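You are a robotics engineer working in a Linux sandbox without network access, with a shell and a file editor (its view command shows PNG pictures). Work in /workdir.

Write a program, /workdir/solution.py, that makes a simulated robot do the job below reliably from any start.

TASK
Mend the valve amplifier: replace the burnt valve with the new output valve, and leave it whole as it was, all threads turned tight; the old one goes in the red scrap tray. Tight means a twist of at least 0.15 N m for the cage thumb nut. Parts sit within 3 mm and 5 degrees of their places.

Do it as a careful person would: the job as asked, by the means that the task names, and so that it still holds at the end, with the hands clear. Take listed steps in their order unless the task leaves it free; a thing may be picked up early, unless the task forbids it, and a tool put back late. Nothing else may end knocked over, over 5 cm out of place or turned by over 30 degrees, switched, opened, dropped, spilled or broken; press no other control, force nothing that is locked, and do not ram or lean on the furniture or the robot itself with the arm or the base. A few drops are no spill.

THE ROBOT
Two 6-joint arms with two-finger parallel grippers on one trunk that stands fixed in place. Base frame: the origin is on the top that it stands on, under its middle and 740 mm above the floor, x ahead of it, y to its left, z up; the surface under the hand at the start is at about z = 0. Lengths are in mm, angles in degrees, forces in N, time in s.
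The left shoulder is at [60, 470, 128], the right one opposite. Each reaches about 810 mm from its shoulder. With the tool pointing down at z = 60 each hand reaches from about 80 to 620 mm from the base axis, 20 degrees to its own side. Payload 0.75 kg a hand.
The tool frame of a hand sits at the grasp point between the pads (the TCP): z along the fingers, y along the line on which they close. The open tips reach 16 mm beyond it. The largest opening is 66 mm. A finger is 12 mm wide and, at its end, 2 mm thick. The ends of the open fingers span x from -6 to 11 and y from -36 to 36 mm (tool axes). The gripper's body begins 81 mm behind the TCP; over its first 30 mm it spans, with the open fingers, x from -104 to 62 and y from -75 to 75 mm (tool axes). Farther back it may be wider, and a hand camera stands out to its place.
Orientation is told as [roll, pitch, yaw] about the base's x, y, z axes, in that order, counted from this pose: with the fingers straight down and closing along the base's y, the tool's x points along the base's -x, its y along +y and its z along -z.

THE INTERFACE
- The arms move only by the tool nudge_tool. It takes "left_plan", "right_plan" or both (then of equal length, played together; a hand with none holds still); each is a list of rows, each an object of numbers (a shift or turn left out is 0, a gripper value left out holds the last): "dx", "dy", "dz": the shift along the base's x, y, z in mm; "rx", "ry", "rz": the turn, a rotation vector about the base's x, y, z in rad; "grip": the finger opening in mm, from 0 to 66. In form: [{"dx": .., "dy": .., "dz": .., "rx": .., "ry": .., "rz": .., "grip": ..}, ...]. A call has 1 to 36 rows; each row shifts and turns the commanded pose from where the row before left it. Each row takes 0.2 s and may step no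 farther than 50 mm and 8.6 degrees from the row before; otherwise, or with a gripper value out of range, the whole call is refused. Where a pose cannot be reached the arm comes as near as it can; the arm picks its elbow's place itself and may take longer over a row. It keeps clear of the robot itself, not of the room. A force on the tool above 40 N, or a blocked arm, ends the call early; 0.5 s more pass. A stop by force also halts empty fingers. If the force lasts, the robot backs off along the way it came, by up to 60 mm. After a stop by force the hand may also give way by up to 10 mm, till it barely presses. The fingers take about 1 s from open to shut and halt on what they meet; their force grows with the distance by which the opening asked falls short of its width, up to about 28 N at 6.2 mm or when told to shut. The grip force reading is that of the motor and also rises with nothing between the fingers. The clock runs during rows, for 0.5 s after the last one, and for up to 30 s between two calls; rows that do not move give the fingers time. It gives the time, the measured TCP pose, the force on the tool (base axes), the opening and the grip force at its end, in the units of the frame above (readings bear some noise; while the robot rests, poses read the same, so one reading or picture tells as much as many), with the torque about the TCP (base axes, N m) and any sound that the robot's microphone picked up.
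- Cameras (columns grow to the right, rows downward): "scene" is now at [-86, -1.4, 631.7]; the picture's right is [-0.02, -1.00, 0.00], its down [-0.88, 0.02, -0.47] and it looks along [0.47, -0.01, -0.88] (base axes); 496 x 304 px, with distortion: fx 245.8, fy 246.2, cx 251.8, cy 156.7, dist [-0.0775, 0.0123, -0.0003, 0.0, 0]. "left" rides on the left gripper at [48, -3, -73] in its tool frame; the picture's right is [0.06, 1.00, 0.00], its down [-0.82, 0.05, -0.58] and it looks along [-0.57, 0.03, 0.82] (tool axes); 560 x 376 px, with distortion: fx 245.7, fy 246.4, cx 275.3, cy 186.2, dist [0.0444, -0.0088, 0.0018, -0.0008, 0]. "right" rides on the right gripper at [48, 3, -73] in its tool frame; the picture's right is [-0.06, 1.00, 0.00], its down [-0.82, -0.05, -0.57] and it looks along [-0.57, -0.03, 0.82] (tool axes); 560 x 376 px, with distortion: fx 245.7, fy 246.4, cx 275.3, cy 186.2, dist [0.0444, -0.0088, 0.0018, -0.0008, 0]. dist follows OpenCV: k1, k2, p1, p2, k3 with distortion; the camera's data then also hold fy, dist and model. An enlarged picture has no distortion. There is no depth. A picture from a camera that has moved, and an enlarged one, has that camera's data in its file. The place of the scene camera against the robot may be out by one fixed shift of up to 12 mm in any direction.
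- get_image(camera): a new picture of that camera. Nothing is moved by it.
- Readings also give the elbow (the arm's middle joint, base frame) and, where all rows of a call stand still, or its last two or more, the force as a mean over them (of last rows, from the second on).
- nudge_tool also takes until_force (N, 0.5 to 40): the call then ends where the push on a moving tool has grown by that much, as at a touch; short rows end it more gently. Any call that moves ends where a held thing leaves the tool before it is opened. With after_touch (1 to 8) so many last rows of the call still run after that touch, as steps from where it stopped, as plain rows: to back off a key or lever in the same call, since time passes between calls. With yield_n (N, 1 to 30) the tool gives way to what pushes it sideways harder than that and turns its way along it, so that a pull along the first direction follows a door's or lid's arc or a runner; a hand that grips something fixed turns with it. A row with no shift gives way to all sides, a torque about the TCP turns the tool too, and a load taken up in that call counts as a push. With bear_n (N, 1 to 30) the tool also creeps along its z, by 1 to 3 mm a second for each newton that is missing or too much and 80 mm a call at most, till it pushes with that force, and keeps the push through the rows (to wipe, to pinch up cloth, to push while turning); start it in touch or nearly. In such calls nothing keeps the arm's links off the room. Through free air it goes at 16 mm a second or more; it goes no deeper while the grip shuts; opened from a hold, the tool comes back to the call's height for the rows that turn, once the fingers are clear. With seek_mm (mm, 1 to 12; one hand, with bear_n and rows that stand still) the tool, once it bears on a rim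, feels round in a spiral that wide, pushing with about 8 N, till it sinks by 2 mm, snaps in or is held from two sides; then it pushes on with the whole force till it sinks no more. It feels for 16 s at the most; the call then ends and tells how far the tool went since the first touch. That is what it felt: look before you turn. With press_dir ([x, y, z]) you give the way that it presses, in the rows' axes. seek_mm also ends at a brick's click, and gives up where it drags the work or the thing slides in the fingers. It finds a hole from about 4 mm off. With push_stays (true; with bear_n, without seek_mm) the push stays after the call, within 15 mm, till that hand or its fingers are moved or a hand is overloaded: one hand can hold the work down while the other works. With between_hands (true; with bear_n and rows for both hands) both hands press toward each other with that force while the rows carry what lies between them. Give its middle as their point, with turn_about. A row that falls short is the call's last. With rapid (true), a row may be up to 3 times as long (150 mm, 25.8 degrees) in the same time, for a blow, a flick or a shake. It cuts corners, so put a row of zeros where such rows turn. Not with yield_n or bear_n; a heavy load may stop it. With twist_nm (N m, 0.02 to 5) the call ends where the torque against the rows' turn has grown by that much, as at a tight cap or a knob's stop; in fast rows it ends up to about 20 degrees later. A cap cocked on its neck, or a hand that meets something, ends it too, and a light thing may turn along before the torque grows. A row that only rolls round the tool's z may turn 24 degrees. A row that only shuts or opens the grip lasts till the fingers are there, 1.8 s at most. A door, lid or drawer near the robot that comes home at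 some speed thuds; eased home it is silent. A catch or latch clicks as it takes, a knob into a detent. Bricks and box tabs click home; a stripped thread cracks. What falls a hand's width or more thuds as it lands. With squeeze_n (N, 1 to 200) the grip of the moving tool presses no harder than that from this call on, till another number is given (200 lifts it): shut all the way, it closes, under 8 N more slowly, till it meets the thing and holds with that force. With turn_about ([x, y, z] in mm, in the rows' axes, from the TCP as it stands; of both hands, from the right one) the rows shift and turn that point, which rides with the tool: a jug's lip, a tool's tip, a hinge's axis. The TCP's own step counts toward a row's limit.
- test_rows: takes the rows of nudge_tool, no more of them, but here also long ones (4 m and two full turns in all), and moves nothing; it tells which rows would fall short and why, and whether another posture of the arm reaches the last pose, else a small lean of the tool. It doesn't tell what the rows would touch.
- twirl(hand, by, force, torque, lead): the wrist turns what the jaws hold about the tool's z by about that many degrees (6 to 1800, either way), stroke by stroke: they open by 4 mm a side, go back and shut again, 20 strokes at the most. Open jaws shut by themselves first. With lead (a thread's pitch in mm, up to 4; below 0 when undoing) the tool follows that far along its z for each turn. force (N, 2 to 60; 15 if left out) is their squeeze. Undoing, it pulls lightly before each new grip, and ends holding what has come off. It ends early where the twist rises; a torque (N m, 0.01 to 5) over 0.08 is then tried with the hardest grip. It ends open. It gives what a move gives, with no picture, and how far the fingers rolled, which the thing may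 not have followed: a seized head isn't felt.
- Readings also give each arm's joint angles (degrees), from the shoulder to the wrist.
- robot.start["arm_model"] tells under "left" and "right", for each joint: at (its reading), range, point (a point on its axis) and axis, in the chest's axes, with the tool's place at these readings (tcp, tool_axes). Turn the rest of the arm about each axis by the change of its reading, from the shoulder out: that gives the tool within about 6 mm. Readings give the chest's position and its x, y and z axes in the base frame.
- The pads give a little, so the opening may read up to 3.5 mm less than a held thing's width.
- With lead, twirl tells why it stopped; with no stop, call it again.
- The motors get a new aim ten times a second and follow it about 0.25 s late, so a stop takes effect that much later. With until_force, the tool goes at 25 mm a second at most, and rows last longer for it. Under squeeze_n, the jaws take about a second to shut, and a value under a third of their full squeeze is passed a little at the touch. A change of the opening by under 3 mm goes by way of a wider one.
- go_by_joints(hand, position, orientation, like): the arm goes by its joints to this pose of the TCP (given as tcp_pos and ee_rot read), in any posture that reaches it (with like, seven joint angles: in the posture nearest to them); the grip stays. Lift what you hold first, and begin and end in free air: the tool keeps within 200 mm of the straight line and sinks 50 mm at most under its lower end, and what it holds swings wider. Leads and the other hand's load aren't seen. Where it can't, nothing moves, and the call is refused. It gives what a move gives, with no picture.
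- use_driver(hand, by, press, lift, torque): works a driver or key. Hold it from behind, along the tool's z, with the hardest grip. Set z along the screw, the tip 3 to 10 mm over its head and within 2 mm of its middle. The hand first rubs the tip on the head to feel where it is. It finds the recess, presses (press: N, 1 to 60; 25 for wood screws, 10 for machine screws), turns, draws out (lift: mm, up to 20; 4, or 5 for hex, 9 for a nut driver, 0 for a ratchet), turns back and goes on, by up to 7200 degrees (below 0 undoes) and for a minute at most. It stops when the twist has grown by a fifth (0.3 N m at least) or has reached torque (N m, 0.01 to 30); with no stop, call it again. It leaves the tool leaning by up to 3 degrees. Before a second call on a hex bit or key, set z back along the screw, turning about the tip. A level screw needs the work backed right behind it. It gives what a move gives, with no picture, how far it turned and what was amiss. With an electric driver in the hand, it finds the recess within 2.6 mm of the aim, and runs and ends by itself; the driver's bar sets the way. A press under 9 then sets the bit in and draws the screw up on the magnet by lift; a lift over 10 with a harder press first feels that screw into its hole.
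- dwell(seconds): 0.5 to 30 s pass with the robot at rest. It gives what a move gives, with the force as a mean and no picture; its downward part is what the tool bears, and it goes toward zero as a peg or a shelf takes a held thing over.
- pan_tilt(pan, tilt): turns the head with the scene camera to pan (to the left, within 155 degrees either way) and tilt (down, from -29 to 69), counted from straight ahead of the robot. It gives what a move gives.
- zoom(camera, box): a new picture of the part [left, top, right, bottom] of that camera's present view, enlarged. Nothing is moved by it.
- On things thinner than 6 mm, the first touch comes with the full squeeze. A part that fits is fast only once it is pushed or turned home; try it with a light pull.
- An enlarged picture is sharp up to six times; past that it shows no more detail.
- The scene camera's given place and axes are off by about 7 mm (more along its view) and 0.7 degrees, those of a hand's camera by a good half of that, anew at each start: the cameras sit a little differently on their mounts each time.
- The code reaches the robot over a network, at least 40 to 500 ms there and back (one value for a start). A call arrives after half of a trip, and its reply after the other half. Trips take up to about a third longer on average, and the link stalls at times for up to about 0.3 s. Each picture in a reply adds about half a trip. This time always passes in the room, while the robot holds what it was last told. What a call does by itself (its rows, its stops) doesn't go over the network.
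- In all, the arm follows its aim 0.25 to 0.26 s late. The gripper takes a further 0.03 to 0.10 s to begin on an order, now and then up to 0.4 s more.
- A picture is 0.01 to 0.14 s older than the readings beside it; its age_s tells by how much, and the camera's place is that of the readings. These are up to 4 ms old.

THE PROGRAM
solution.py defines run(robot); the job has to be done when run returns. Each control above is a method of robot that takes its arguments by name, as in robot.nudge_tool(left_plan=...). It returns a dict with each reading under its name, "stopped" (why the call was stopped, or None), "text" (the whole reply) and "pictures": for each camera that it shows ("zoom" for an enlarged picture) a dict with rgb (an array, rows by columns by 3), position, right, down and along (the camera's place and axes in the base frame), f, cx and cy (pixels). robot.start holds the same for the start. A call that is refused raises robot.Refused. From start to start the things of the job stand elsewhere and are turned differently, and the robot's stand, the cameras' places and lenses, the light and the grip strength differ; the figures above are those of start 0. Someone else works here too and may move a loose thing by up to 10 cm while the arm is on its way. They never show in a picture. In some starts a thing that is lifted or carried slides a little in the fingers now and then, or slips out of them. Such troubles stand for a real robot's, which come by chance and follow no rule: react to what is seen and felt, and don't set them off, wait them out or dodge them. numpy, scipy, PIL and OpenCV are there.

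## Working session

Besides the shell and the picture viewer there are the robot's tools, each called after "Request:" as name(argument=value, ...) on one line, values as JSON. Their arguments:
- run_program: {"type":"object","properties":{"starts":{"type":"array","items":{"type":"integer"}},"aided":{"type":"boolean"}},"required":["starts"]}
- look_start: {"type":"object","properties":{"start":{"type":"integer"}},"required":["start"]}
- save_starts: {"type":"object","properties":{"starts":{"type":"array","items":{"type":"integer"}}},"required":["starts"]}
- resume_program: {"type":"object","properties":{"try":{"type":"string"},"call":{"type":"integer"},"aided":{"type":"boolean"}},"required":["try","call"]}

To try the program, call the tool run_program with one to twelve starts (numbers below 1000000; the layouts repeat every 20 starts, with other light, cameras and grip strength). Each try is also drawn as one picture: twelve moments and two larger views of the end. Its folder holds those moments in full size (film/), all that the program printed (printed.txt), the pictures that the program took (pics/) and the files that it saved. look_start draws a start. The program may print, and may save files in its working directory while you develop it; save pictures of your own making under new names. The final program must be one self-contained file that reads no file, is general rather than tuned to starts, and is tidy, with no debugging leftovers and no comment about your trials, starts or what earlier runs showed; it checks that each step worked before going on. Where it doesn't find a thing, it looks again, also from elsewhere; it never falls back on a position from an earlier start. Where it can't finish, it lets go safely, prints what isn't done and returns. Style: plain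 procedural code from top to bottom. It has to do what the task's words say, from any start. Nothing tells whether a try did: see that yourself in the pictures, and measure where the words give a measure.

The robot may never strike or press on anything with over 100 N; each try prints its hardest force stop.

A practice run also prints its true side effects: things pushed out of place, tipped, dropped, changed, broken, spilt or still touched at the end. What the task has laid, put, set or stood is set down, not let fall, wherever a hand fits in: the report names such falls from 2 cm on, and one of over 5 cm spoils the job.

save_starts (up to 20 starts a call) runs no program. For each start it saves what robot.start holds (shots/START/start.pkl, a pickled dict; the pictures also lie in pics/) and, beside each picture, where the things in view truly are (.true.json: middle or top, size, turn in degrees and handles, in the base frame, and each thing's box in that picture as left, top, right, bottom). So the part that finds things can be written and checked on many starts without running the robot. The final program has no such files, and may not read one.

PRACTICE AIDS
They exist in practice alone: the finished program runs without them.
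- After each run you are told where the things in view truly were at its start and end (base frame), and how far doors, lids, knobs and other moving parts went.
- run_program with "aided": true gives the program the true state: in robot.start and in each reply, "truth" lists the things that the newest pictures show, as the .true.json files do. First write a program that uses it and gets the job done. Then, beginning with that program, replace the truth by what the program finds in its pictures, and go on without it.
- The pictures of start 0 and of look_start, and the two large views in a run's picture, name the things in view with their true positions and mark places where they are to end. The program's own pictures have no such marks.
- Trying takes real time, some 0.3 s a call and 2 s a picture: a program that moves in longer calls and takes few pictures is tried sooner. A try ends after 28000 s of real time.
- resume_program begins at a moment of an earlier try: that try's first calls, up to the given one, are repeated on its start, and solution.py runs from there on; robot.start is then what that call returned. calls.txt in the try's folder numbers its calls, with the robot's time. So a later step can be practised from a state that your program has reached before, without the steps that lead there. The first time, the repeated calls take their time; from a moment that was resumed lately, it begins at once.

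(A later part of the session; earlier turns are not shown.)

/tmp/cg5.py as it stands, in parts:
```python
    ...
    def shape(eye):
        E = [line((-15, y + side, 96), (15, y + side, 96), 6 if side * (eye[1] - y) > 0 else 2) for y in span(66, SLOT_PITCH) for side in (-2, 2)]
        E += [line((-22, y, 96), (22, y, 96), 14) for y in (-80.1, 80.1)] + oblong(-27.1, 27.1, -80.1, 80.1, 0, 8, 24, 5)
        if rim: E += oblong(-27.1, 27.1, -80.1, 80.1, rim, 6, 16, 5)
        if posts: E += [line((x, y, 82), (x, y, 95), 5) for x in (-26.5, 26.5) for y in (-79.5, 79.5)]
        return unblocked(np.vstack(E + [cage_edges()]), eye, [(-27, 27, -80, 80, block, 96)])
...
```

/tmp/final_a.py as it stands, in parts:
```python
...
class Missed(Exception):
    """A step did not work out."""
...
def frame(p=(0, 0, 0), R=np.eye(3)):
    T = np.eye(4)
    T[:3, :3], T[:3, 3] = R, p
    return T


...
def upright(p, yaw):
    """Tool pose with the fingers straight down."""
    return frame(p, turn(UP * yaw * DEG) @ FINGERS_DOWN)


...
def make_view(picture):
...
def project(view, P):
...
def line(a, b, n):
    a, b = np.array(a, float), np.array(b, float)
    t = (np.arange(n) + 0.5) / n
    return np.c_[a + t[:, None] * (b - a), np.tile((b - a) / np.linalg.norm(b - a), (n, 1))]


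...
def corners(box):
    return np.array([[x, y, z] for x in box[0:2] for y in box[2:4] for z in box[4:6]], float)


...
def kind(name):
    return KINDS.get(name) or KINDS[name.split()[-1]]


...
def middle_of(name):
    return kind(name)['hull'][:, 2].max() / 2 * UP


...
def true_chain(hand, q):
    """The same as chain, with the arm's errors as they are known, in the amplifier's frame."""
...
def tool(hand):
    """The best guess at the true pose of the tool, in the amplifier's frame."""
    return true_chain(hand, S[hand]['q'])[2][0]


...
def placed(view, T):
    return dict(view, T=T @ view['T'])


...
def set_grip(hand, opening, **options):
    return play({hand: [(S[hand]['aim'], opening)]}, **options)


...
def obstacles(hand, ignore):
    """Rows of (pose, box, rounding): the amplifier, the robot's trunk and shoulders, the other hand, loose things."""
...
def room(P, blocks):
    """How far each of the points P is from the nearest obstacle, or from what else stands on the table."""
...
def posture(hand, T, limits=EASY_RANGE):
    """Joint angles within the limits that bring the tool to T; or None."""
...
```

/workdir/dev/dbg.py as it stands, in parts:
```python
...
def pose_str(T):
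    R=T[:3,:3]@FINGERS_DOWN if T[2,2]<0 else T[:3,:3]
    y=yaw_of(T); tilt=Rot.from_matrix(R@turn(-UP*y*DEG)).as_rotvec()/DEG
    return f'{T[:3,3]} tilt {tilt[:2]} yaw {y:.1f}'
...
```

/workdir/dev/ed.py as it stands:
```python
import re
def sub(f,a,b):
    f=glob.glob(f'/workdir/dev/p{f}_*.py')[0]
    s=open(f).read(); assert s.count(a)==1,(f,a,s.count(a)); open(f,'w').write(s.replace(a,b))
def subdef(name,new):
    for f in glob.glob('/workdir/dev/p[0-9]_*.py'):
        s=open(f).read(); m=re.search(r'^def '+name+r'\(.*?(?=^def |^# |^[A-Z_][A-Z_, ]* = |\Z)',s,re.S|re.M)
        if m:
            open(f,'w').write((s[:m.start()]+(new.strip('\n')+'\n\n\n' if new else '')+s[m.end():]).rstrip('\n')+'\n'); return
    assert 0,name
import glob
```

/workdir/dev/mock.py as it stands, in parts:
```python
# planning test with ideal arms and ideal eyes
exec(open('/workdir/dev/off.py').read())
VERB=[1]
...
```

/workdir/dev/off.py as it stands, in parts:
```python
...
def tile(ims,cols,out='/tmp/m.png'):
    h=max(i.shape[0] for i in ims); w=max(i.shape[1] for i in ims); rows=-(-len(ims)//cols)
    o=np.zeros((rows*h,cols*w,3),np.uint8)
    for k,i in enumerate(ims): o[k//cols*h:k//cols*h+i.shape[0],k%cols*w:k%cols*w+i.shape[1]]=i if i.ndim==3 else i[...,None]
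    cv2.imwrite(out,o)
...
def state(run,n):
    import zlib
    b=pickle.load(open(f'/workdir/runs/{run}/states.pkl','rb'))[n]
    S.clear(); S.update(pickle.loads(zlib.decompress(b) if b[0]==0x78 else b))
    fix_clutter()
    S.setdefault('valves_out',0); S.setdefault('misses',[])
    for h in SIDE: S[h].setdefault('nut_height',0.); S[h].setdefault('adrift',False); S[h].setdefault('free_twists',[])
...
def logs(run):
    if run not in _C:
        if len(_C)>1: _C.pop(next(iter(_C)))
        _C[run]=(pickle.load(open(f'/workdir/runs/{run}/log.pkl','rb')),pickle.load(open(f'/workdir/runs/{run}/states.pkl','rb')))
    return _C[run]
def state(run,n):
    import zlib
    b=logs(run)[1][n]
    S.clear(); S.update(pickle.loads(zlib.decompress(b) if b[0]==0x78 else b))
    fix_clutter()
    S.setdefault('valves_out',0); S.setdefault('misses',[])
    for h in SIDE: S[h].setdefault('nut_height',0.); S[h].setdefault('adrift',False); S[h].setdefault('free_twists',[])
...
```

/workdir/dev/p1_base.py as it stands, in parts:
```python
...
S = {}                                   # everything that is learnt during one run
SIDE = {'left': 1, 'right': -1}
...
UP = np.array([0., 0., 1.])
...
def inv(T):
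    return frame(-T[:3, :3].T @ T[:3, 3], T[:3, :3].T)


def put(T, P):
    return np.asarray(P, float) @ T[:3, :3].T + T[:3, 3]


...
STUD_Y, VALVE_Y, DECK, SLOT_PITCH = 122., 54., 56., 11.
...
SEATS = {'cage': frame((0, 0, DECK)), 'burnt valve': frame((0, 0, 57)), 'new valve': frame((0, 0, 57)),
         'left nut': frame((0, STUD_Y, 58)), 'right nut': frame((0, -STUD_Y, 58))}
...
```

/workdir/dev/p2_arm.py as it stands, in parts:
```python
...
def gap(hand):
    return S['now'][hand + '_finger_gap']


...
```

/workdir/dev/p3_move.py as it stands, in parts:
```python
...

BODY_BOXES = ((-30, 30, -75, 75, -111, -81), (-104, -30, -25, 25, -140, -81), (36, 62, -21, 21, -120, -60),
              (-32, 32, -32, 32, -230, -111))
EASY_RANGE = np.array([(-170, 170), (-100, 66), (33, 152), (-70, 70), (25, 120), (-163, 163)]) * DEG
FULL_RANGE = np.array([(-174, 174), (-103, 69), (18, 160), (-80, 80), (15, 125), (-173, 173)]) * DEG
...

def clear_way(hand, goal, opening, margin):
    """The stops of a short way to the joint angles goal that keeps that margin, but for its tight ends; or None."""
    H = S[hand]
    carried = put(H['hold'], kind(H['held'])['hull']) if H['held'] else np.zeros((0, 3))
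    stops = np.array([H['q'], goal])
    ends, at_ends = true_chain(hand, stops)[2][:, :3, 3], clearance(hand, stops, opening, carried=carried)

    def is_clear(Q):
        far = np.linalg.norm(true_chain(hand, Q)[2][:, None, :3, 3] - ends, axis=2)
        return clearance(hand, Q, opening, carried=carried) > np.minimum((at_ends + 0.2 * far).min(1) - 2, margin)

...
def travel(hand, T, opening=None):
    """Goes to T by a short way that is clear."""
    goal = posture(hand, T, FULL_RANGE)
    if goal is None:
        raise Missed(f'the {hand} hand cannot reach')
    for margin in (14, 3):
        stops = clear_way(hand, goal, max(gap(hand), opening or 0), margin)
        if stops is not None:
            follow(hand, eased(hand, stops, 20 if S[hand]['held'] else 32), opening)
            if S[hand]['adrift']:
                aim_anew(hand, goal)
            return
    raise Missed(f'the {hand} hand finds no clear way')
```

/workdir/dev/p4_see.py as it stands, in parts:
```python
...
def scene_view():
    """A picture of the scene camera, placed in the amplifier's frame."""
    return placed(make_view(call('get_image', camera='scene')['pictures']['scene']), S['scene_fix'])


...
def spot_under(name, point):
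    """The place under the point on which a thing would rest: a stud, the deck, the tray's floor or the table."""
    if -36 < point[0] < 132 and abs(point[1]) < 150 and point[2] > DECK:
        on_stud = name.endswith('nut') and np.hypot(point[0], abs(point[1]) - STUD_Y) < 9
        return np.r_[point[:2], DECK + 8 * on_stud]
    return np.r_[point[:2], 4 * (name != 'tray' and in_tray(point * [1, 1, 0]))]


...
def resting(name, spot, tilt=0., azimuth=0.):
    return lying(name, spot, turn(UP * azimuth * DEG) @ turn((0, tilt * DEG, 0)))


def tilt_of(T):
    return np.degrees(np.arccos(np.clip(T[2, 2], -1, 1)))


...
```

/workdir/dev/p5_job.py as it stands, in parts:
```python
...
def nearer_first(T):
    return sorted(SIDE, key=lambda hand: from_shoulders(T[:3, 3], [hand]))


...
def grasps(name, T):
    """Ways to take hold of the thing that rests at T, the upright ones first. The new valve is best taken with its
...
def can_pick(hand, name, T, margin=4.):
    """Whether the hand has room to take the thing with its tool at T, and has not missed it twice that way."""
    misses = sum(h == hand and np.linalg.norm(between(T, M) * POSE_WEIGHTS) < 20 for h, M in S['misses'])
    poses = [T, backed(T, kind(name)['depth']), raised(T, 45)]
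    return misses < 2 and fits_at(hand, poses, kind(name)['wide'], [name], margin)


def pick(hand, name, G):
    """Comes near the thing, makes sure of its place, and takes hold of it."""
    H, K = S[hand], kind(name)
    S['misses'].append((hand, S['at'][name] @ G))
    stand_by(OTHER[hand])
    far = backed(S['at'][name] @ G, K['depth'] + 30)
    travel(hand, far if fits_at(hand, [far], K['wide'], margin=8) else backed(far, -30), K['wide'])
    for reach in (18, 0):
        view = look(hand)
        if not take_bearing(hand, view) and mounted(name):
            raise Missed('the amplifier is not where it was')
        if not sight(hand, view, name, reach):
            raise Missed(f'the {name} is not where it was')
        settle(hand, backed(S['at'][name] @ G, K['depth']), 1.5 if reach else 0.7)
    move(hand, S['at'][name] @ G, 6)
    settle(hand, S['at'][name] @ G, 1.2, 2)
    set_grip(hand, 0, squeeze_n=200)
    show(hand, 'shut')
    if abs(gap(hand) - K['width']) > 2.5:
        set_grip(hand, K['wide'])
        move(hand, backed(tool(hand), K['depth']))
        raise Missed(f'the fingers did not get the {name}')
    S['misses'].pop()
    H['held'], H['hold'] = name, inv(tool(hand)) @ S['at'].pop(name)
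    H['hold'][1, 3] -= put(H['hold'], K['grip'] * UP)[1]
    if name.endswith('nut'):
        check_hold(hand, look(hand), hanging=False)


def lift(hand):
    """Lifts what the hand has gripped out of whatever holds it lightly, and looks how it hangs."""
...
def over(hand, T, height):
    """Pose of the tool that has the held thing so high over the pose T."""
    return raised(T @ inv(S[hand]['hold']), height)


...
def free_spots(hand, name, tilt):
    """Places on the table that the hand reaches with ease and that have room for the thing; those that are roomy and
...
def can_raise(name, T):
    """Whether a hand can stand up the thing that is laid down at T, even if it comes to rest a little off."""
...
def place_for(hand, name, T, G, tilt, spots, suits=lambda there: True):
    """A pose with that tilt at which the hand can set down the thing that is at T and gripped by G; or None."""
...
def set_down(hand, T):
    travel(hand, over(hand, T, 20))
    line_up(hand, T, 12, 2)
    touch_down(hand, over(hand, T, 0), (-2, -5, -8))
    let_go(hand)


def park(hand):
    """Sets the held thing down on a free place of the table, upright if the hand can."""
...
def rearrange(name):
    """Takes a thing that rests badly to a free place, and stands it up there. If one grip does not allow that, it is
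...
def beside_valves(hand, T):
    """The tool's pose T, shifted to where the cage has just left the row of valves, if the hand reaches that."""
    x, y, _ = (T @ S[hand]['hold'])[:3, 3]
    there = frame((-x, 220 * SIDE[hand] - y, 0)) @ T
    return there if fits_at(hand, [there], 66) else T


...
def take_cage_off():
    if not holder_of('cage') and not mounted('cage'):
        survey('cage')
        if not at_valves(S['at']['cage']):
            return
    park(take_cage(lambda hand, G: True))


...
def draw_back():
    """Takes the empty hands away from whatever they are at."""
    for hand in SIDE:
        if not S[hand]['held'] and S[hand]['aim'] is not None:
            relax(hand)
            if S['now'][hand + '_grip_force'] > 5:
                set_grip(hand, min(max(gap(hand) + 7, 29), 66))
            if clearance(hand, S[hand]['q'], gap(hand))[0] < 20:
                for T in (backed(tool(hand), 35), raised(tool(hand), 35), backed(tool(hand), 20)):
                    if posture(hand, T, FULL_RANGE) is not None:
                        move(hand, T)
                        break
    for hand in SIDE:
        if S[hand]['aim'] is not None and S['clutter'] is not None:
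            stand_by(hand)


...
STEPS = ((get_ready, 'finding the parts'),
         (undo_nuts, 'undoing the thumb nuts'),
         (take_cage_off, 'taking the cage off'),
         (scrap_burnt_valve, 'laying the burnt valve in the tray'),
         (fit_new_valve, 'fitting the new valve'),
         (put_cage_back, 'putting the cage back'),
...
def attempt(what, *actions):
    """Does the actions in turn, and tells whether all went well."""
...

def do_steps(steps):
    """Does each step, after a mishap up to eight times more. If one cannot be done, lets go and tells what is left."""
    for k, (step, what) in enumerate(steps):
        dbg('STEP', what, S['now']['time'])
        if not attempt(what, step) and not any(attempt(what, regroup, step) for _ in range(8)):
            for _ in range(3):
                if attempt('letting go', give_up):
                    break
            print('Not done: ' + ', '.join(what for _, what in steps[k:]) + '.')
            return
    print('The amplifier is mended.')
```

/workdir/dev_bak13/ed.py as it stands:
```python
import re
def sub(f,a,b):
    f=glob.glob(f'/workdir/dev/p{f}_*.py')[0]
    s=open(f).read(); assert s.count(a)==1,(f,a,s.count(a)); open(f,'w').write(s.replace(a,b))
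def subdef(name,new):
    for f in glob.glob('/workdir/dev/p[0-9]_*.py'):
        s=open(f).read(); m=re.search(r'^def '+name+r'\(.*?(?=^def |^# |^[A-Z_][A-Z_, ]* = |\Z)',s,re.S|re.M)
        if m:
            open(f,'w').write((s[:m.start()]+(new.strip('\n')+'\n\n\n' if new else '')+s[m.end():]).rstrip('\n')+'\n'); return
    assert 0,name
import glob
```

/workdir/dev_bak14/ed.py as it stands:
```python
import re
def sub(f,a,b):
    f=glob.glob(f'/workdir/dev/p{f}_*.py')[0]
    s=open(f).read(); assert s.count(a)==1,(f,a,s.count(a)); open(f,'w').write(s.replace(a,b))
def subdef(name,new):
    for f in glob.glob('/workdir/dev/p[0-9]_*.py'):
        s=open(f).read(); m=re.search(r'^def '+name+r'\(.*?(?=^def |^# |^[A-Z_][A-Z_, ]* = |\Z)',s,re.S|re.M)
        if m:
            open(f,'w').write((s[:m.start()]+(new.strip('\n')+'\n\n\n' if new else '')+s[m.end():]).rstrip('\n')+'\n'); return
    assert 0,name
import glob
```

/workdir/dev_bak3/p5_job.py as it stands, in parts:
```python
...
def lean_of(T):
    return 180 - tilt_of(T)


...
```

```bash
cd /workdir && cat > /tmp/t5.py <<'E'
exec(open('/workdir/dev/off.py').read())
run='058_start503'
L=logs(run)[0]
ns=[i+1 for i,(name,a,r) in enumerate(L) if name=='get_image' and a['camera']=='scene']
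print(ns[:10])
ims=[]
for n in (ns[0],ns[3]):
    state(run,max(n,12) if n>ns[0] else n); 
    v=placed(make_view(L[n-1][2]['pictures']['scene']),S['scene_fix'])
    for hand in SIDE:
        o=cv2.resize(np.ascontiguousarray(v['rgb'][:,:,::-1]),None,fx=5,fy=5,interpolation=cv2.INTER_CUBIC)
        o=np.clip(255*(o/255.)**0.6,0,255).astype(np.uint8)
        T=tool(hand)
        for b,col in zip(BODY_BOXES,((0,255,0),(0,0,255),(255,0,0),(0,255,255))):
            C=corners(b); uv=(project(v,put(T,C))+.5)*5
            for i in range(8):
                for j in (1,2,4):
                    if i&j==0: cv2.line(o,tuple(uv[i].astype(int)),tuple(uv[i|j].astype(int)),col,1)
        c=((project(v,put(T,[(0,0,-90)]))[0])*5).astype(int); print(c)
        x0=np.clip(c[0]-350,0,o.shape[1]-700); y0=np.clip(c[1]-250,0,o.shape[0]-500)
        ims.append(o[y0:y0+500,x0:x0+700])
tile(ims,2)
E
python3 /tmp/t5.py; grep -n "robot_hulls" -A16 dev/p4_see.py | head -40
```

```text
[7, 9, 66, 68, 93, 119, 154, 161, 168, 215]
[368 267]
[2148  269]
[405 331]
[2112  334]
83:def robot_hulls():
84-    """Points round the robot's trunk, its shoulders and its upper arms."""
85-    hulls = [put(inv(S['amp']), hoops((62, 0), (30, 150)))]
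86-    for hand, s in SIDE.items():
87-        shoulder, elbow = true_chain(hand, S[hand]['q'])[1][0, 1:3]
88-        hulls += [put(inv(S['amp']), P + (60, 470 * s, 0)) for P in
89-                  (hoops((115, 0), (70, 110)), corners((-250, 0, -55, 55, 0, 40)))]
90-        hulls.append(np.vstack([joint + corners((-45, 45) * 3) for joint in (shoulder, elbow)]))
91-    return hulls
92-
93-
94-def without_known(view, but=(), more=AMP_HULLS):
95-    view = dict(view)
96-    for P in [put(T, kind(name)['hull']) for name, T in S['at'].items() if name not in S['lost'].union(but)] + more:
97-        hide(view, P, 3)
98-    return view
99-
--
146:    colours, base, spots, robot = tints(view), put(S['amp'], TABLE), [], robot_hulls()
147-    round_about = cv2.GaussianBlur(from_above(view, colours['table'], 0)[0], (0, 0), 1.3 * size)
148-    possible = (from_shoulders(TABLE) > 130) & (np.hypot(base[..., 0], base[..., 1]) > 55) & (base[..., 0] > -85)
149-    possible &= round_about > 0.1
150-    on_deck = (TABLE[..., 0] > -36) & (TABLE[..., 0] < 132) & (np.abs(TABLE[..., 1]) < 150)
151-    was, roam = (S['at'][name][:2, 3], 300 if name in S['lost'] else 150) if name in S['at'] else ((-80, 0), 500)
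152-    near = np.exp(-((TABLE[..., :2] - was) ** 2).sum(2) / roam ** 2)
153-    for level, allowed in ((0, possible & ~on_deck & (TABLE[..., 0] < 230)), (DECK, on_deck)):
154-        image = colours['dark' if level and cue == 'valve' else cue]
155-        seen = from_above(without_known(view, related(name), AMP_HULLS[bool(level):] + robot * (cue == 'cage')), image,
156-                          level + 0.7 * middle_of(name)[2])[0]
157-        if cue == 'valve':
158-            seen = seen * (cv2.dilate(cv2.morphologyEx(seen, cv2.MORPH_OPEN, disc(12)), disc(5)) < 0.5)
159-        if cue == 'tray':
160-            seen = cv2.morphologyEx(seen, cv2.MORPH_CLOSE, disc(15))
161-        merit = cv2.GaussianBlur(seen, (0, 0), size / 3) - 1.5 * cv2.GaussianBlur(seen, (0, 0), size)
162-        merit = merit * (merit > 0.06) * allowed
--
221:    hidden = without_known(view, ['cage'], AMP_HULLS[1:] + robot_hulls())['hidden']
222-    dark = np.pad(small(np.where(hidden, 0.3, tints(view)['cage']).astype(np.float32)), 30)
223-    turns = Rot.from_euler('ZXY', lattice(range(-90, 90, 12), span(36, 12), range(-180, 180, 15)), degrees=True)
224-    found = [match(spot, R) for R in turns.as_matrix()]
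```

View /tmp/m.png

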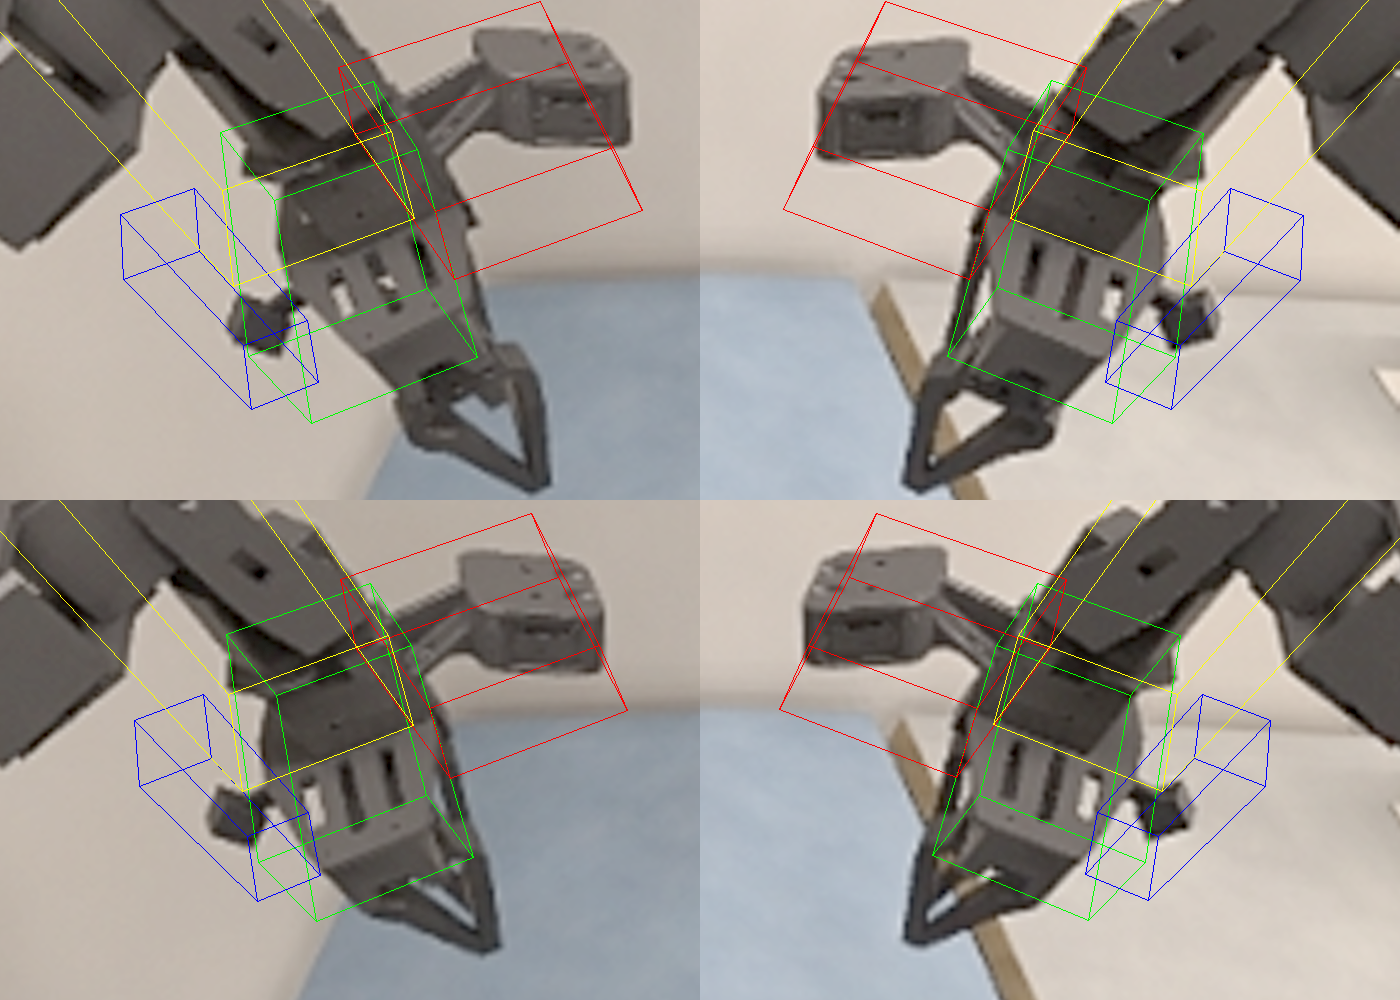

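```bash
cd /workdir && cat > /tmp/t5.py <<'E'
exec(open('/workdir/dev/off.py').read())
from scipy.optimize import least_squares
run='058_start503'
L=logs(run)[0]
n=68; state(run,n)
v=placed(make_view(L[n-1][2]['pictures']['scene']),S['scene_fix'])
for hand,org,pts in (('left',(55,81-500),[(460,552),(572,552),(600,595),(602,660),(490,668),(492,605),(459,625)]),('right',(2112-350-700,84-500),[(945,550),(835,552),(805,595),(805,665),(912,668),(912,605),(946,622)])):
    T=tool(hand); eye=put(inv(T),v['T'][:3,3]); print(hand,eye)
    for p in pts:
        uv=(np.array(p)+org)/5-.5
        out=[]
        for y in (-21,21):
            r=least_squares(lambda a: project(v,put(T,[(a[0],y,a[1])]))[0]-uv,[-90,-120]); out.append(r.x.round())
        print(p,out)
E
python3 /tmp/t5.py
```

```text
left [-121.99 -473.63 -375.79]
(460, 552) [array([ -78., -157.]), array([ -74., -137.])]
(572, 552) [array([-112., -145.]), array([-111., -123.])]
(600, 595) [array([-115., -127.]), array([-114., -104.])]
(602, 660) [array([-104., -102.]), array([-102.,  -77.])]
(490, 668) [array([ -66., -115.]), array([-60., -91.])]
(492, 605) [array([ -78., -136.]), array([ -74., -114.])]
(459, 625) [array([ -64., -134.]), array([ -59., -111.])]
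right [-120.3  475.9 -378. ]
(945, 550) [array([ -75., -137.]), array([ -79., -158.])]
(835, 552) [array([-112., -123.]), array([-113., -145.])]
(805, 595) [array([-115., -103.]), array([-115., -126.])]
(805, 665) [array([-102.,  -75.]), array([-103., -100.])]
(912, 668) [array([-62., -90.]), array([ -67., -114.])]
(912, 605) [array([ -75., -114.]), array([ -79., -136.])]
(946, 622) [array([ -60., -112.]), array([ -65., -135.])]
```

```bash
cd /workdir && python3 - <<'E'
import glob; exec(open('/workdir/dev/ed.py').read())
sub(3, """BODY_BOXES = ((-30, 30, -75, 75, -111, -81), (-104, -30, -25, 25, -140, -81), (36, 62, -21, 21, -120, -60),
              (-32, 32, -32, 32, -230, -111))""", """BODY_BOXES = ((-30, 30, -75, 75, -111, -81), (-108, -30, -23, 23, -140, -99), (-118, -108, -23, 23, -140, -115),
              (36, 62, -21, 21, -120, -60), (-32, 32, -32, 32, -230, -111))""")
sub(3, '''def clear_way(hand, goal, opening, margin):
    """The stops of a short way to the joint angles goal that keeps that margin, but for its tight ends; or None."""''',
'''def clear_way(hand, goal, opening, margin, slack):
    """The stops of a short way to the joint angles goal that keeps that margin; or None. Near an end that is tighter,
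    the room has to grow only from slack mm on."""''')
sub(3, "far = np.linalg.norm(true_chain(hand, Q)[2][:, None, :3, 3] - ends, axis=2)\n", "far = np.maximum(np.linalg.norm(true_chain(hand, Q)[2][:, None, :3, 3] - ends, axis=2) - slack, 0)\n")
sub(3, """    for margin in (14, 3):
        stops = clear_way(hand, goal, max(gap(hand), opening or 0), margin)""", """    for margin, slack in ((14, 0), (3, 0), (3, 50)):
        stops = clear_way(hand, goal, max(gap(hand), opening or 0), margin, slack)""")
E
grep -n "BODY_BOXES\|BODY_POINTS\|^FINGER_HULL\|^FINGERTIPS\|^AMP_BOXES\|^KNOBS" -A1 dev/p*.py | cut -c1-200; cat > /tmp/t6.py <<'E'
exec(open('/workdir/dev/off.py').read())
state('058_start508',248)
hand='left'; seat=SEATS['cage']
T=beside_valves(hand, over(hand, seat, 104))
print(clear_way(hand,posture(hand,T,FULL_RANGE),gap(hand),3,50) is not None)
class Done(Exception): pass
def pick(h,n,G): raise Done(h)
last=[None]
def dbg(*a): last[0]=a
def plan(name):
    try: rearrange(name)
    except Done as d: return last[0][3]
    except Missed: return None
state('058_start517',290)
print('cage on',plan('left nut'))
S['at']['cage']=frame((60,340,0)); print('cage off',plan('left nut'))
E
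python3 /tmp/t6.py
```

```text
dev/p1_base.py:161:AMP_BOXES = ((-36, 132, -150, 150, 3, 55), (70, 129, 56, 119, DECK, 114), (72, 125, -43, 6, DECK, 104),
dev/p1_base.py-162-             (88, 112, -97, -73, DECK, 110), (92, 108, -135, -119, DECK, 101)) + TRANSFORMERS
dev/p1_base.py:163:KNOBS = (-52, -36, -135, 10, 12, 42)
dev/p1_base.py-164-SEATS = {'cage': frame((0, 0, DECK)), 'burnt valve': frame((0, 0, 57)), 'new valve': frame((0, 0, 57)),
--
dev/p1_base.py:273:FINGERTIPS = np.array([4., 0., 16.])
dev/p1_base.py:274:FINGER_HULL = np.array([[9, 0, 16], [-1, 0, 16], [9, 2, 16], [-28, 7.6, -60], [16, 17.2, -20], [22, 45, -45],
dev/p1_base.py-275-                        [0, 45, -62], [0, 7.6, -62]])
--
dev/p2_arm.py:97:        for box in BODY_BOXES + ((-20, 20, -45, 45, -81, 16),):
dev/p2_arm.py-98-            hide(view, put(other, corners(box)))
--
dev/p3_move.py:129:BODY_BOXES = ((-30, 30, -75, 75, -111, -81), (-108, -30, -23, 23, -140, -99), (-118, -108, -23, 23, -140, -115),
dev/p3_move.py-130-              (36, 62, -21, 21, -120, -60), (-32, 32, -32, 32, -230, -111))
--
dev/p3_move.py:133:BODY_POINTS = np.vstack([lattice(*[np.linspace(a, b, 2 + (b - a) // 32) for a, b in zip(box[0::2], box[1::2])])
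dev/p3_move.py:134:                         for box in BODY_BOXES])
dev/p3_move.py-135-FINGER_POINTS = np.vstack([FINGER_HULL] + [line(FINGER_HULL[a], FINGER_HULL[b], 4)[:, :3]
--
dev/p3_move.py:148:    found += [(tool(OTHER[hand]), box, 0) for box in BODY_BOXES + ((-20, 20, -45, 45, -81, 16),)]
dev/p3_move.py-149-    for name, T in S['at'].items():
--
dev/p3_move.py:169:    P = np.vstack([finger, finger * [1, -1, 1], BODY_POINTS, carried]) @ T[:, :3, :3].transpose(0, 2, 1)
dev/p3_move.py-170-    forearm = joints[:, 4, None] + np.linspace(0, 1, 8)[:, None] * (joints[:, 2] - joints[:, 4])[:, None]
--
dev/p5_job.py:215:    if put(turns[0] @ G, BODY_POINTS)[:, 2].min() < 4:
dev/p5_job.py-216-        return None
travel left 7 [[105.0, 309.0, 194.0], [-0.0, 220.0, 254.0]] ends [ 0.   29.75] 3
True
cage on -4
cage off -4
```

```bash
cd /workdir && nproc && cat > /tmp/t6.py <<'E'
exec(open('/workdir/dev/off.py').read())
class Done(Exception): pass
def pick(h,n,G): raise Done(h)
last=[None]
def dbg(*a): last[0]=a
def plan(name):
    try: rearrange(name)
    except Done as d: return last[0][3]
    except Missed: return None
rng=np.random.default_rng(int(sys.argv[2]))
for k in range(14):
    state(sys.argv[1],70)
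    for h in SIDE: S[h]['held']=None; S[h]['q']=posture(h,inv(S['amp']) @ upright((270, 340 * SIDE[h], 260), -60 * SIDE[h]))
    S['lost']=set(); S['at']['right nut']=frame((-90,-190,0)); S['at']['left nut']=frame((-20,230,0))
    s=rng.choice([1,-1]); name='left nut' if s>0 else 'right nut'
    if k%2: spot=np.array([rng.uniform(-36,60),s*(162+rng.exponential(6)),0])
    else: spot=np.array([-(48 if s>0 else 64)-rng.exponential(6),s*rng.uniform(60,150),0])
    tilt=rng.choice([64,64,64,180,0]); az=rng.uniform(0,360)
    S['at'][name]=resting(name,spot,tilt,az)
    t=time.time(); S['at']['cage']=SEATS['cage']; a=plan(name); S['at']['cage']=frame((80,340,0)); b=plan(name)
    print(sys.argv[1][-3:],spot[:2].round(),tilt,round(az),'on',a,'off',b,'%.0fs'%(time.time()-t),flush=True)
E
(timeout 500 python3 /tmp/t6.py 058_start501 1 > /tmp/a.txt & timeout 500 python3 /tmp/t6.py 058_start519 2 > /tmp/b.txt; wait); cat /tmp/a.txt /tmp/b.txt
```

```text
2
501 [-50. 145.] 64 112 on -4 off 0 6s
501 [  43. -165.] 64 198 on None off None 11s
501 [-53. 108.] 64 119 on None off None 10s
501 [ -7. 167.] 180 48 on 4 off 4 3s
501 [-51.  84.] 64 270 on None off None 11s
501 [ 11. 179.] 64 346 on None off None 10s
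501 [-50.  85.] 180 58 on -4 off 0 9s
501 [ 14. 163.] 0 224 on 4 off 4 1s
501 [-50. 143.] 180 14 on 4 off 4 3s
501 [   8. -162.] 64 231 on -4 off -4 8s
501 [-69. -83.] 0 302 on 4 off 4 3s
501 [  13. -164.] 64 53 on None off None 13s
501 [ -69. -131.] 0 69 on 4 off 4 1s
501 [ -18. -162.] 0 308 on 4 off 4 3s
519 [ -65. -133.] 64 33 on 4 off 4 4s
519 [ 34. 163.] 180 20 on 4 off 4 3s
519 [ -67. -111.] 64 54 on None off None 13s
519 [  28. -165.] 64 228 on -4 off -4 8s
519 [-81. -95.] 0 67 on None off 4 25s
519 [ 13. 173.] 64 279 on 4 off 4 2s
519 [ -71. -102.] 64 250 on None off None 12s
519 [ -26. -163.] 64 318 on -4 off -4 8s
519 [ -69. -118.] 180 146 on 4 off 4 4s
519 [  21. -183.] 64 158 on -4 off -4 9s
519 [-50. 135.] 0 179 on 4 off 4 2s
519 [ -3. 169.] 180 78 on 4 off 4 3s
519 [-48. 123.] 64 164 on 4 off 4 0s
519 [ 44. 164.] 0 351 on 4 off 4 1s
```

```bash
cd /workdir && cat > /tmp/t7.py <<'E'
exec(open('/workdir/dev/off.py').read())
class Done(Exception): pass
def pick(h,n,G): raise Done(h)
last=[None]
def dbg(*a): last[0]=a
def plan(name):
    try: rearrange(name)
    except Done as d: return last[0][3]
    except Missed: return None
rng=np.random.default_rng(int(sys.argv[2]))
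name='new valve'
k=0
while k<20:
    state(sys.argv[1],70)
    for h in SIDE: S[h]['held']=None; S[h]['q']=posture(h,inv(S['amp']) @ upright((270, 340 * SIDE[h], 260), -60 * SIDE[h]))
    S['lost']=set(); S['at']['right nut']=frame((-90,-190,0)); S['at']['left nut']=frame((-20,230,0)); S['at']['cage']=frame((100,360,0))
    S['at']['burnt valve']=resting('valve',S['at']['tray'][:3,3]+4*UP,92,90)
    spot=np.array([rng.uniform(-160,-50),rng.uniform(-170,170),0]); az=rng.uniform(0,360)
    T=resting(name,spot,92,az); r=room(put(T,kind(name)['hull']),obstacles('left',[name])).min()
    if r<0: continue
    S['at'][name]=T; k+=1
    t=time.time(); a=plan(name)
    print(sys.argv[1][-3:],spot[:2].round(),round(az),'room',round(r),a,'%.0fs'%(time.time()-t),flush=True)
E
(timeout 560 python3 /tmp/t7.py 058_start501 1 > /tmp/a.txt & timeout 560 python3 /tmp/t7.py 058_start519 2 > /tmp/b.txt; wait); cat /tmp/a.txt /tmp/b.txt
```

```text
501 [-104.  153.] 52 room 41 4 1s
501 [-157.   86.] 194 room 76 4 1s
501 [-124.   98.] 109 room 63 4 1s
501 [-110. -124.] 145 room 23 4 1s
501 [-138.  -81.] 270 room 42 4 3s
501 [-129.   -5.] 353 room 34 4 3s
501 [-130. -115.] 349 room 34 4 4s
501 [-103. -131.] 224 room 18 4 1s
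501 [-156.   10.] 165 room 25 4 2s
501 [-153.   48.] 307 room 65 4 0s
501 [-95. -82.] 302 room 12 4 2s
501 [-104.    4.] 271 room 36 4 1s
501 [-144.  109.] 246 room 81 4 1s
501 [-139. -142.] 308 room 11 4 1s
501 [-130. -168.] 232 room 16 4 3s
501 [-81. 114.] 101 room 23 4 1s
501 [-136.   47.] 290 room 60 4 2s
501 [-157.   59.] 331 room 69 4 2s
501 [-69. 131.] 238 room 4 4 1s
501 [-133.   91.] 76 room 75 4 1s
519 [-139. -151.] 99 room 7 4 1s
519 [-112.   58.] 152 room 33 4 0s
519 [-90. 159.] 246 room 38 4 3s
519 [-104.  133.] 279 room 48 4 3s
519 [-125.  144.] 170 room 46 4 0s
519 [-138.  131.] 245 room 72 4 3s
519 [-103.   32.] 310 room 15 0 7s
519 [-112.  133.] 221 room 42 4 1s
519 [-149. -157.] 253 room 15 4 1s
519 [-110.  135.] 301 room 44 4 3s
519 [-118.  161.] 213 room 50 4 0s
519 [-148. -163.] 300 room 16 4 1s
519 [-77.  25.] 222 room 1 -4 8s
519 [-104.  158.] 82 room 54 4 2s
519 [-127.  145.] 282 room 70 4 0s
519 [-98.  92.] 23 room 19 4 1s
519 [-61. 125.] 286 room 1 None 5s
519 [-154.  162.] 221 room 88 4 0s
519 [-115.  161.] 218 room 49 4 0s
519 [ -54. -155.] 318 room 2 -4 4s
```

```bash
cd /workdir && python3 - <<'E'
import glob; exec(open('/workdir/dev/ed.py').read())
sub(5, '''def pick(hand, name, G):
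    """Comes near the thing, makes sure of its place, and takes hold of it."""''', '''def pick(hand, name, G, leeway=2.5):
    """Comes near the thing, makes sure of its place, and takes hold of it. Its width may be off by leeway."""''')
sub(5, "if abs(gap(hand) - K['width']) > 2.5:\n        set_grip(hand, K['wide'])", "if abs(gap(hand) - K['width']) > leeway:\n        set_grip(hand, K['wide'])")
subdef('rearrange', '''def stand_up(name, margin):
    """Takes a thing that rests badly to a free place, and stands it up there. If one grip does not allow that, it is
    laid so that the next one does. Tells whether the hand had that much room for it."""
    T = S['at'][name]
    for tilt in kind(name)['set_downs']:
        def lean(way):
            return round(max(lean_of(T @ way[1]), abs(lean_of(way[1]) - tilt) - 12 * (tilt == 0)))

        spots = {hand: free_spots(hand, name, tilt)[:25] for hand in SIDE}
        ways = [(hand, G) for G in grasps(name, T) for hand in nearer_first(T)]
        ways.sort(key=lambda way: round(lean(way) - put(way[1], kind(name)['pad'])[2] - 0.25))
        ways = ((hand, G) for hand, G in ways if lean((hand, G)) < 52 and can_pick(hand, name, T @ G, margin))
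        for hand, G in itertools.islice(ways, 16):
            place = place_for(hand, name, T, G, tilt, spots[hand], lambda there: tilt < 20 or can_raise(name, there))
            if place is not None:
                dbg('rearrange', name, hand, margin, pose_str(T), 'tool', pose_str(T @ G), 'to', tilt, pose_str(place), pose_str(place @ G))
                pick(hand, name, G)
                lift(hand)
                set_down(hand, place)
                return True
    return False


def pinch_away(name, margin):
    """Pinches a nut any way round that lies close by something, and takes it to an open place. Tells if it did."""
    T, blocks = S['at'][name], obstacles('left', [name])
    stands = frame(spot_under(name, put(T, middle_of(name))))
    if not 20 < tilt_of(T) < 135 or room(stands[:3, 3] + 10 * UP, blocks) > 55 and T[2, 3] < DECK:
        return False
    spots = {hand: [spot for spot in free_spots(hand, name, 0) if room(spot + 10 * UP, blocks) > 60] for hand in SIDE}
    ways = itertools.product(grasps(name, stands), nearer_first(T))
    for G, hand in itertools.islice((way for way in ways if can_pick(way[1], name, stands @ way[0], margin)), 8):
        place = place_for(hand, name, stands, G, 0, spots[hand][:25])
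        if place is not None:
            dbg('pinch away', name, hand, margin, pose_str(T), 'tool', pose_str(stands @ G), 'to', pose_str(place @ G))
            pick(hand, name, inv(T) @ stands @ G, 8)
            lift(hand)
            set_down(hand, place @ inv(stands) @ T)
            return True
    return False


def rearrange(name):
    """Moves a thing that rests badly. Where there is no other way, the fingers may brush past something."""
    for margin in (4, 0, -4):
        if stand_up(name, margin) or name.endswith('nut') and pinch_away(name, margin):
            return
    raise Missed(f'the {name} is out of reach')
''')
sub(5, '''    """Takes the empty hands away from whatever they are at."""
    for hand in SIDE:
''', '''    """Takes the empty hands away from whatever they are at. A touch may have shifted the arms' aims."""
    for hand in SIDE:
        S[hand]['adrift'] = True
''')
subdef('give_up', '''def empty_hands():
    for hand in SIDE:
        if S[hand]['held'] == 'cage':
            take_cage_off()
        elif S[hand]['held']:
            park(hand)
''')
subdef('do_steps', '''def do_steps(steps):
    """Does each step, after a mishap up to nine times more. If one cannot be done, lets go and tells what is left."""
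    for k, (step, what) in enumerate(steps):
        dbg('STEP', what, S['now']['time'])
        remedies = [[]] + [[regroup], [regroup], [empty_hands, regroup]] * 3
        if not any(attempt(what, *remedy, step) for remedy in remedies):
            for _ in range(3):
                if attempt('letting go', empty_hands, draw_back):
                    break
            print('Not done: ' + ', '.join(what for _, what in steps[k:]) + '.')
            return
    print('The amplifier is mended.')
''')
E
grep -n "def take_cage_off" -A8 dev/p5_job.py; sed -i 's/return last\[0\]\[3\]/return (last[0][0][:5],last[0][3])/; s/def pick(h,n,G)/def pick(h,n,G,l=0)/' /tmp/t6.py; (timeout 500 python3 /tmp/t6.py 058_start501 1 > /tmp/a.txt & timeout 500 python3 /tmp/t6.py 058_start519 2 > /tmp/b.txt; wait); cat /tmp/a.txt /tmp/b.txt
```

```text
572:def take_cage_off():
573-    if not holder_of('cage') and not mounted('cage'):
574-        survey('cage')
575-        if not at_valves(S['at']['cage']):
576-            return
577-    park(take_cage(lambda hand, G: True))
578-
579-
580-def press_on(top):
501 [-50. 145.] 64 112 on ('pinch', 4) off ('pinch', 4) 4s
501 [  43. -165.] 64 198 on ('pinch', 4) off ('pinch', 4) 5s
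501 [-53. 108.] 64 119 on ('pinch', 4) off ('pinch', 4) 5s
501 [ -7. 167.] 180 48 on ('rearr', 4) off ('rearr', 4) 3s
501 [-51.  84.] 64 270 on ('pinch', 0) off ('pinch', 4) 11s
501 [ 11. 179.] 64 346 on ('pinch', 4) off ('pinch', 4) 4s
501 [-50.  85.] 180 58 on ('rearr', -4) off ('rearr', 0) 9s
501 [ 14. 163.] 0 224 on ('rearr', 4) off ('rearr', 4) 1s
501 [-50. 143.] 180 14 on ('rearr', 4) off ('rearr', 4) 3s
501 [   8. -162.] 64 231 on ('pinch', 4) off ('pinch', 4) 7s
501 [-69. -83.] 0 302 on ('rearr', 4) off ('rearr', 4) 3s
501 [  13. -164.] 64 53 on ('pinch', 4) off ('pinch', 4) 7s
501 [ -69. -131.] 0 69 on ('rearr', 4) off ('rearr', 4) 1s
501 [ -18. -162.] 0 308 on ('rearr', 4) off ('rearr', 4) 3s
519 [ -65. -133.] 64 33 on ('rearr', 4) off ('rearr', 4) 4s
519 [ 34. 163.] 180 20 on ('rearr', 4) off ('rearr', 4) 3s
519 [ -67. -111.] 64 54 on ('pinch', 4) off ('pinch', 4) 7s
519 [  28. -165.] 64 228 on ('pinch', 4) off ('pinch', 4) 4s
519 [-81. -95.] 0 67 on None off ('rearr', 4) 26s
519 [ 13. 173.] 64 279 on ('rearr', 4) off ('rearr', 4) 2s
519 [ -71. -102.] 64 250 on ('pinch', 0) off ('pinch', 4) 10s
519 [ -26. -163.] 64 318 on ('pinch', 0) off ('pinch', 4) 9s
519 [ -69. -118.] 180 146 on ('rearr', 4) off ('rearr', 4) 4s
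519 [  21. -183.] 64 158 on ('pinch', 4) off ('pinch', 4) 4s
519 [-50. 135.] 0 179 on ('rearr', 4) off ('rearr', 4) 2s
519 [ -3. 169.] 180 78 on ('rearr', 4) off ('rearr', 4) 3s
519 [-48. 123.] 64 164 on ('rearr', 4) off ('rearr', 4) 0s
519 [ 44. 164.] 0 351 on ('rearr', 4) off ('rearr', 4) 1s
```

```bash
cd /workdir && cat mk.py; grep -n "STEP putting the thumb" runs/058_start517/dbg.txt runs/058_start503/dbg.txt; cat > dev/h13.py <<'E'
def body():
    do_steps(STEPS[6:7])
E
./mk.py dev/h13.py 058_start517 279; sed -n '277,280p' runs/058_start517/calls.txt | cut -c1-100
```

```text
#!/usr/bin/env python3
"""mk.py script [try call]: builds a development solution.py"""
import sys,pickle,base64,os,glob
parts=[open(f).read() for f in sorted(glob.glob('dev/p[0-9]_*.py'))+['dev/dbg.py']]
parts.append(open(sys.argv[1]).read())
if len(sys.argv)>2:
    d='runs/'+sys.argv[2]; n=int(sys.argv[3])
    blob=pickle.load(open(d+'/states.pkl','rb'))[n]
    parts.append(f'RESUME=({n},{base64.b64encode(blob)!r})\n')
parts.append('def run(robot):\n    devrun(robot,body)\n')
open('solution.py','w').write('\n'.join(parts))
compile(open('solution.py').read(),'solution.py','exec')
runs/058_start517/dbg.txt:252:[279] STEP putting the thumb nuts on 538.00
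runs/058_start503/dbg.txt:242:[256] STEP putting the thumb nuts on 534.10
277 535.1 s nudge_tool
278 536.1 s nudge_tool
279 538.0 s nudge_tool
280 541.6 s nudge_tool
```

Request:
resume_program(try="058_start517", call=279, aided=true)

```text
start 517: the program ran to its end; ended at 790 s after 157 calls; force stops 0; side effects: none; picture: runs/059_start517/film.png
truly, at the start (base frame, mm): valve cage middle [252.0, 50.0, 104.0], turned -90.0 degrees; output valve middle [252.0, 104.0, 100.0], turned -90.0 degrees; output valve middle [139.0, -160.0, 43.0], turned 107.0 degrees; rectifier valve middle [252.0, -4.0, 100.0], turned -90.0 degrees; cage thumb nut middle [252.0, 172.0, 68.0], turned -90.0 degrees; cage thumb nut middle [252.0, -72.0, 68.0], turned -90.0 degrees; burnt valve middle [252.0, 50.0, 100.0], turned -90.0 degrees; red scrap tray top [345.0, -225.0, 4.0], turned -90.0 degrees; amplifier chassis middle [293.0, 50.0, 62.0], turned -90.0 degrees; scrap tray middle [345.0, -225.0, 17.0], turned -90.0 degrees; valve holder middle [235.0, -270.0, 10.0], turned 0.0 degrees; leaflet middle [541.0, -75.0, 133.0], turned -86.0 degrees
truly, at the end (base frame, mm): valve cage middle [251.0, 50.0, 104.0], turned -90.0 degrees; output valve middle [252.0, 104.0, 100.0], turned -90.0 degrees; output valve middle [252.0, 50.0, 100.0], turned -90.0 degrees; rectifier valve middle [252.0, -4.0, 100.0], turned -90.0 degrees; cage thumb nut middle [252.0, 172.0, 73.0], turned 101.0 degrees; cage thumb nut middle [252.0, -72.0, 73.0], turned 122.0 degrees; burnt valve middle [345.0, -207.0, 20.0], turned 151.0 degrees; red scrap tray top [345.0, -225.0, 4.0], turned -90.0 degrees; amplifier chassis middle [293.0, 50.0, 62.0], turned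 -90.0 degrees; scrap tray middle [345.0, -225.0, 17.0], turned -90.0 degrees; valve holder middle [235.0, -270.0, 10.0], turned 0.0 degrees; leaflet middle [541.0, -75.0, 133.0], turned -86.0 degrees
putting the thumb nuts on: the left nut is not where it was
The amplifier is mended.
```

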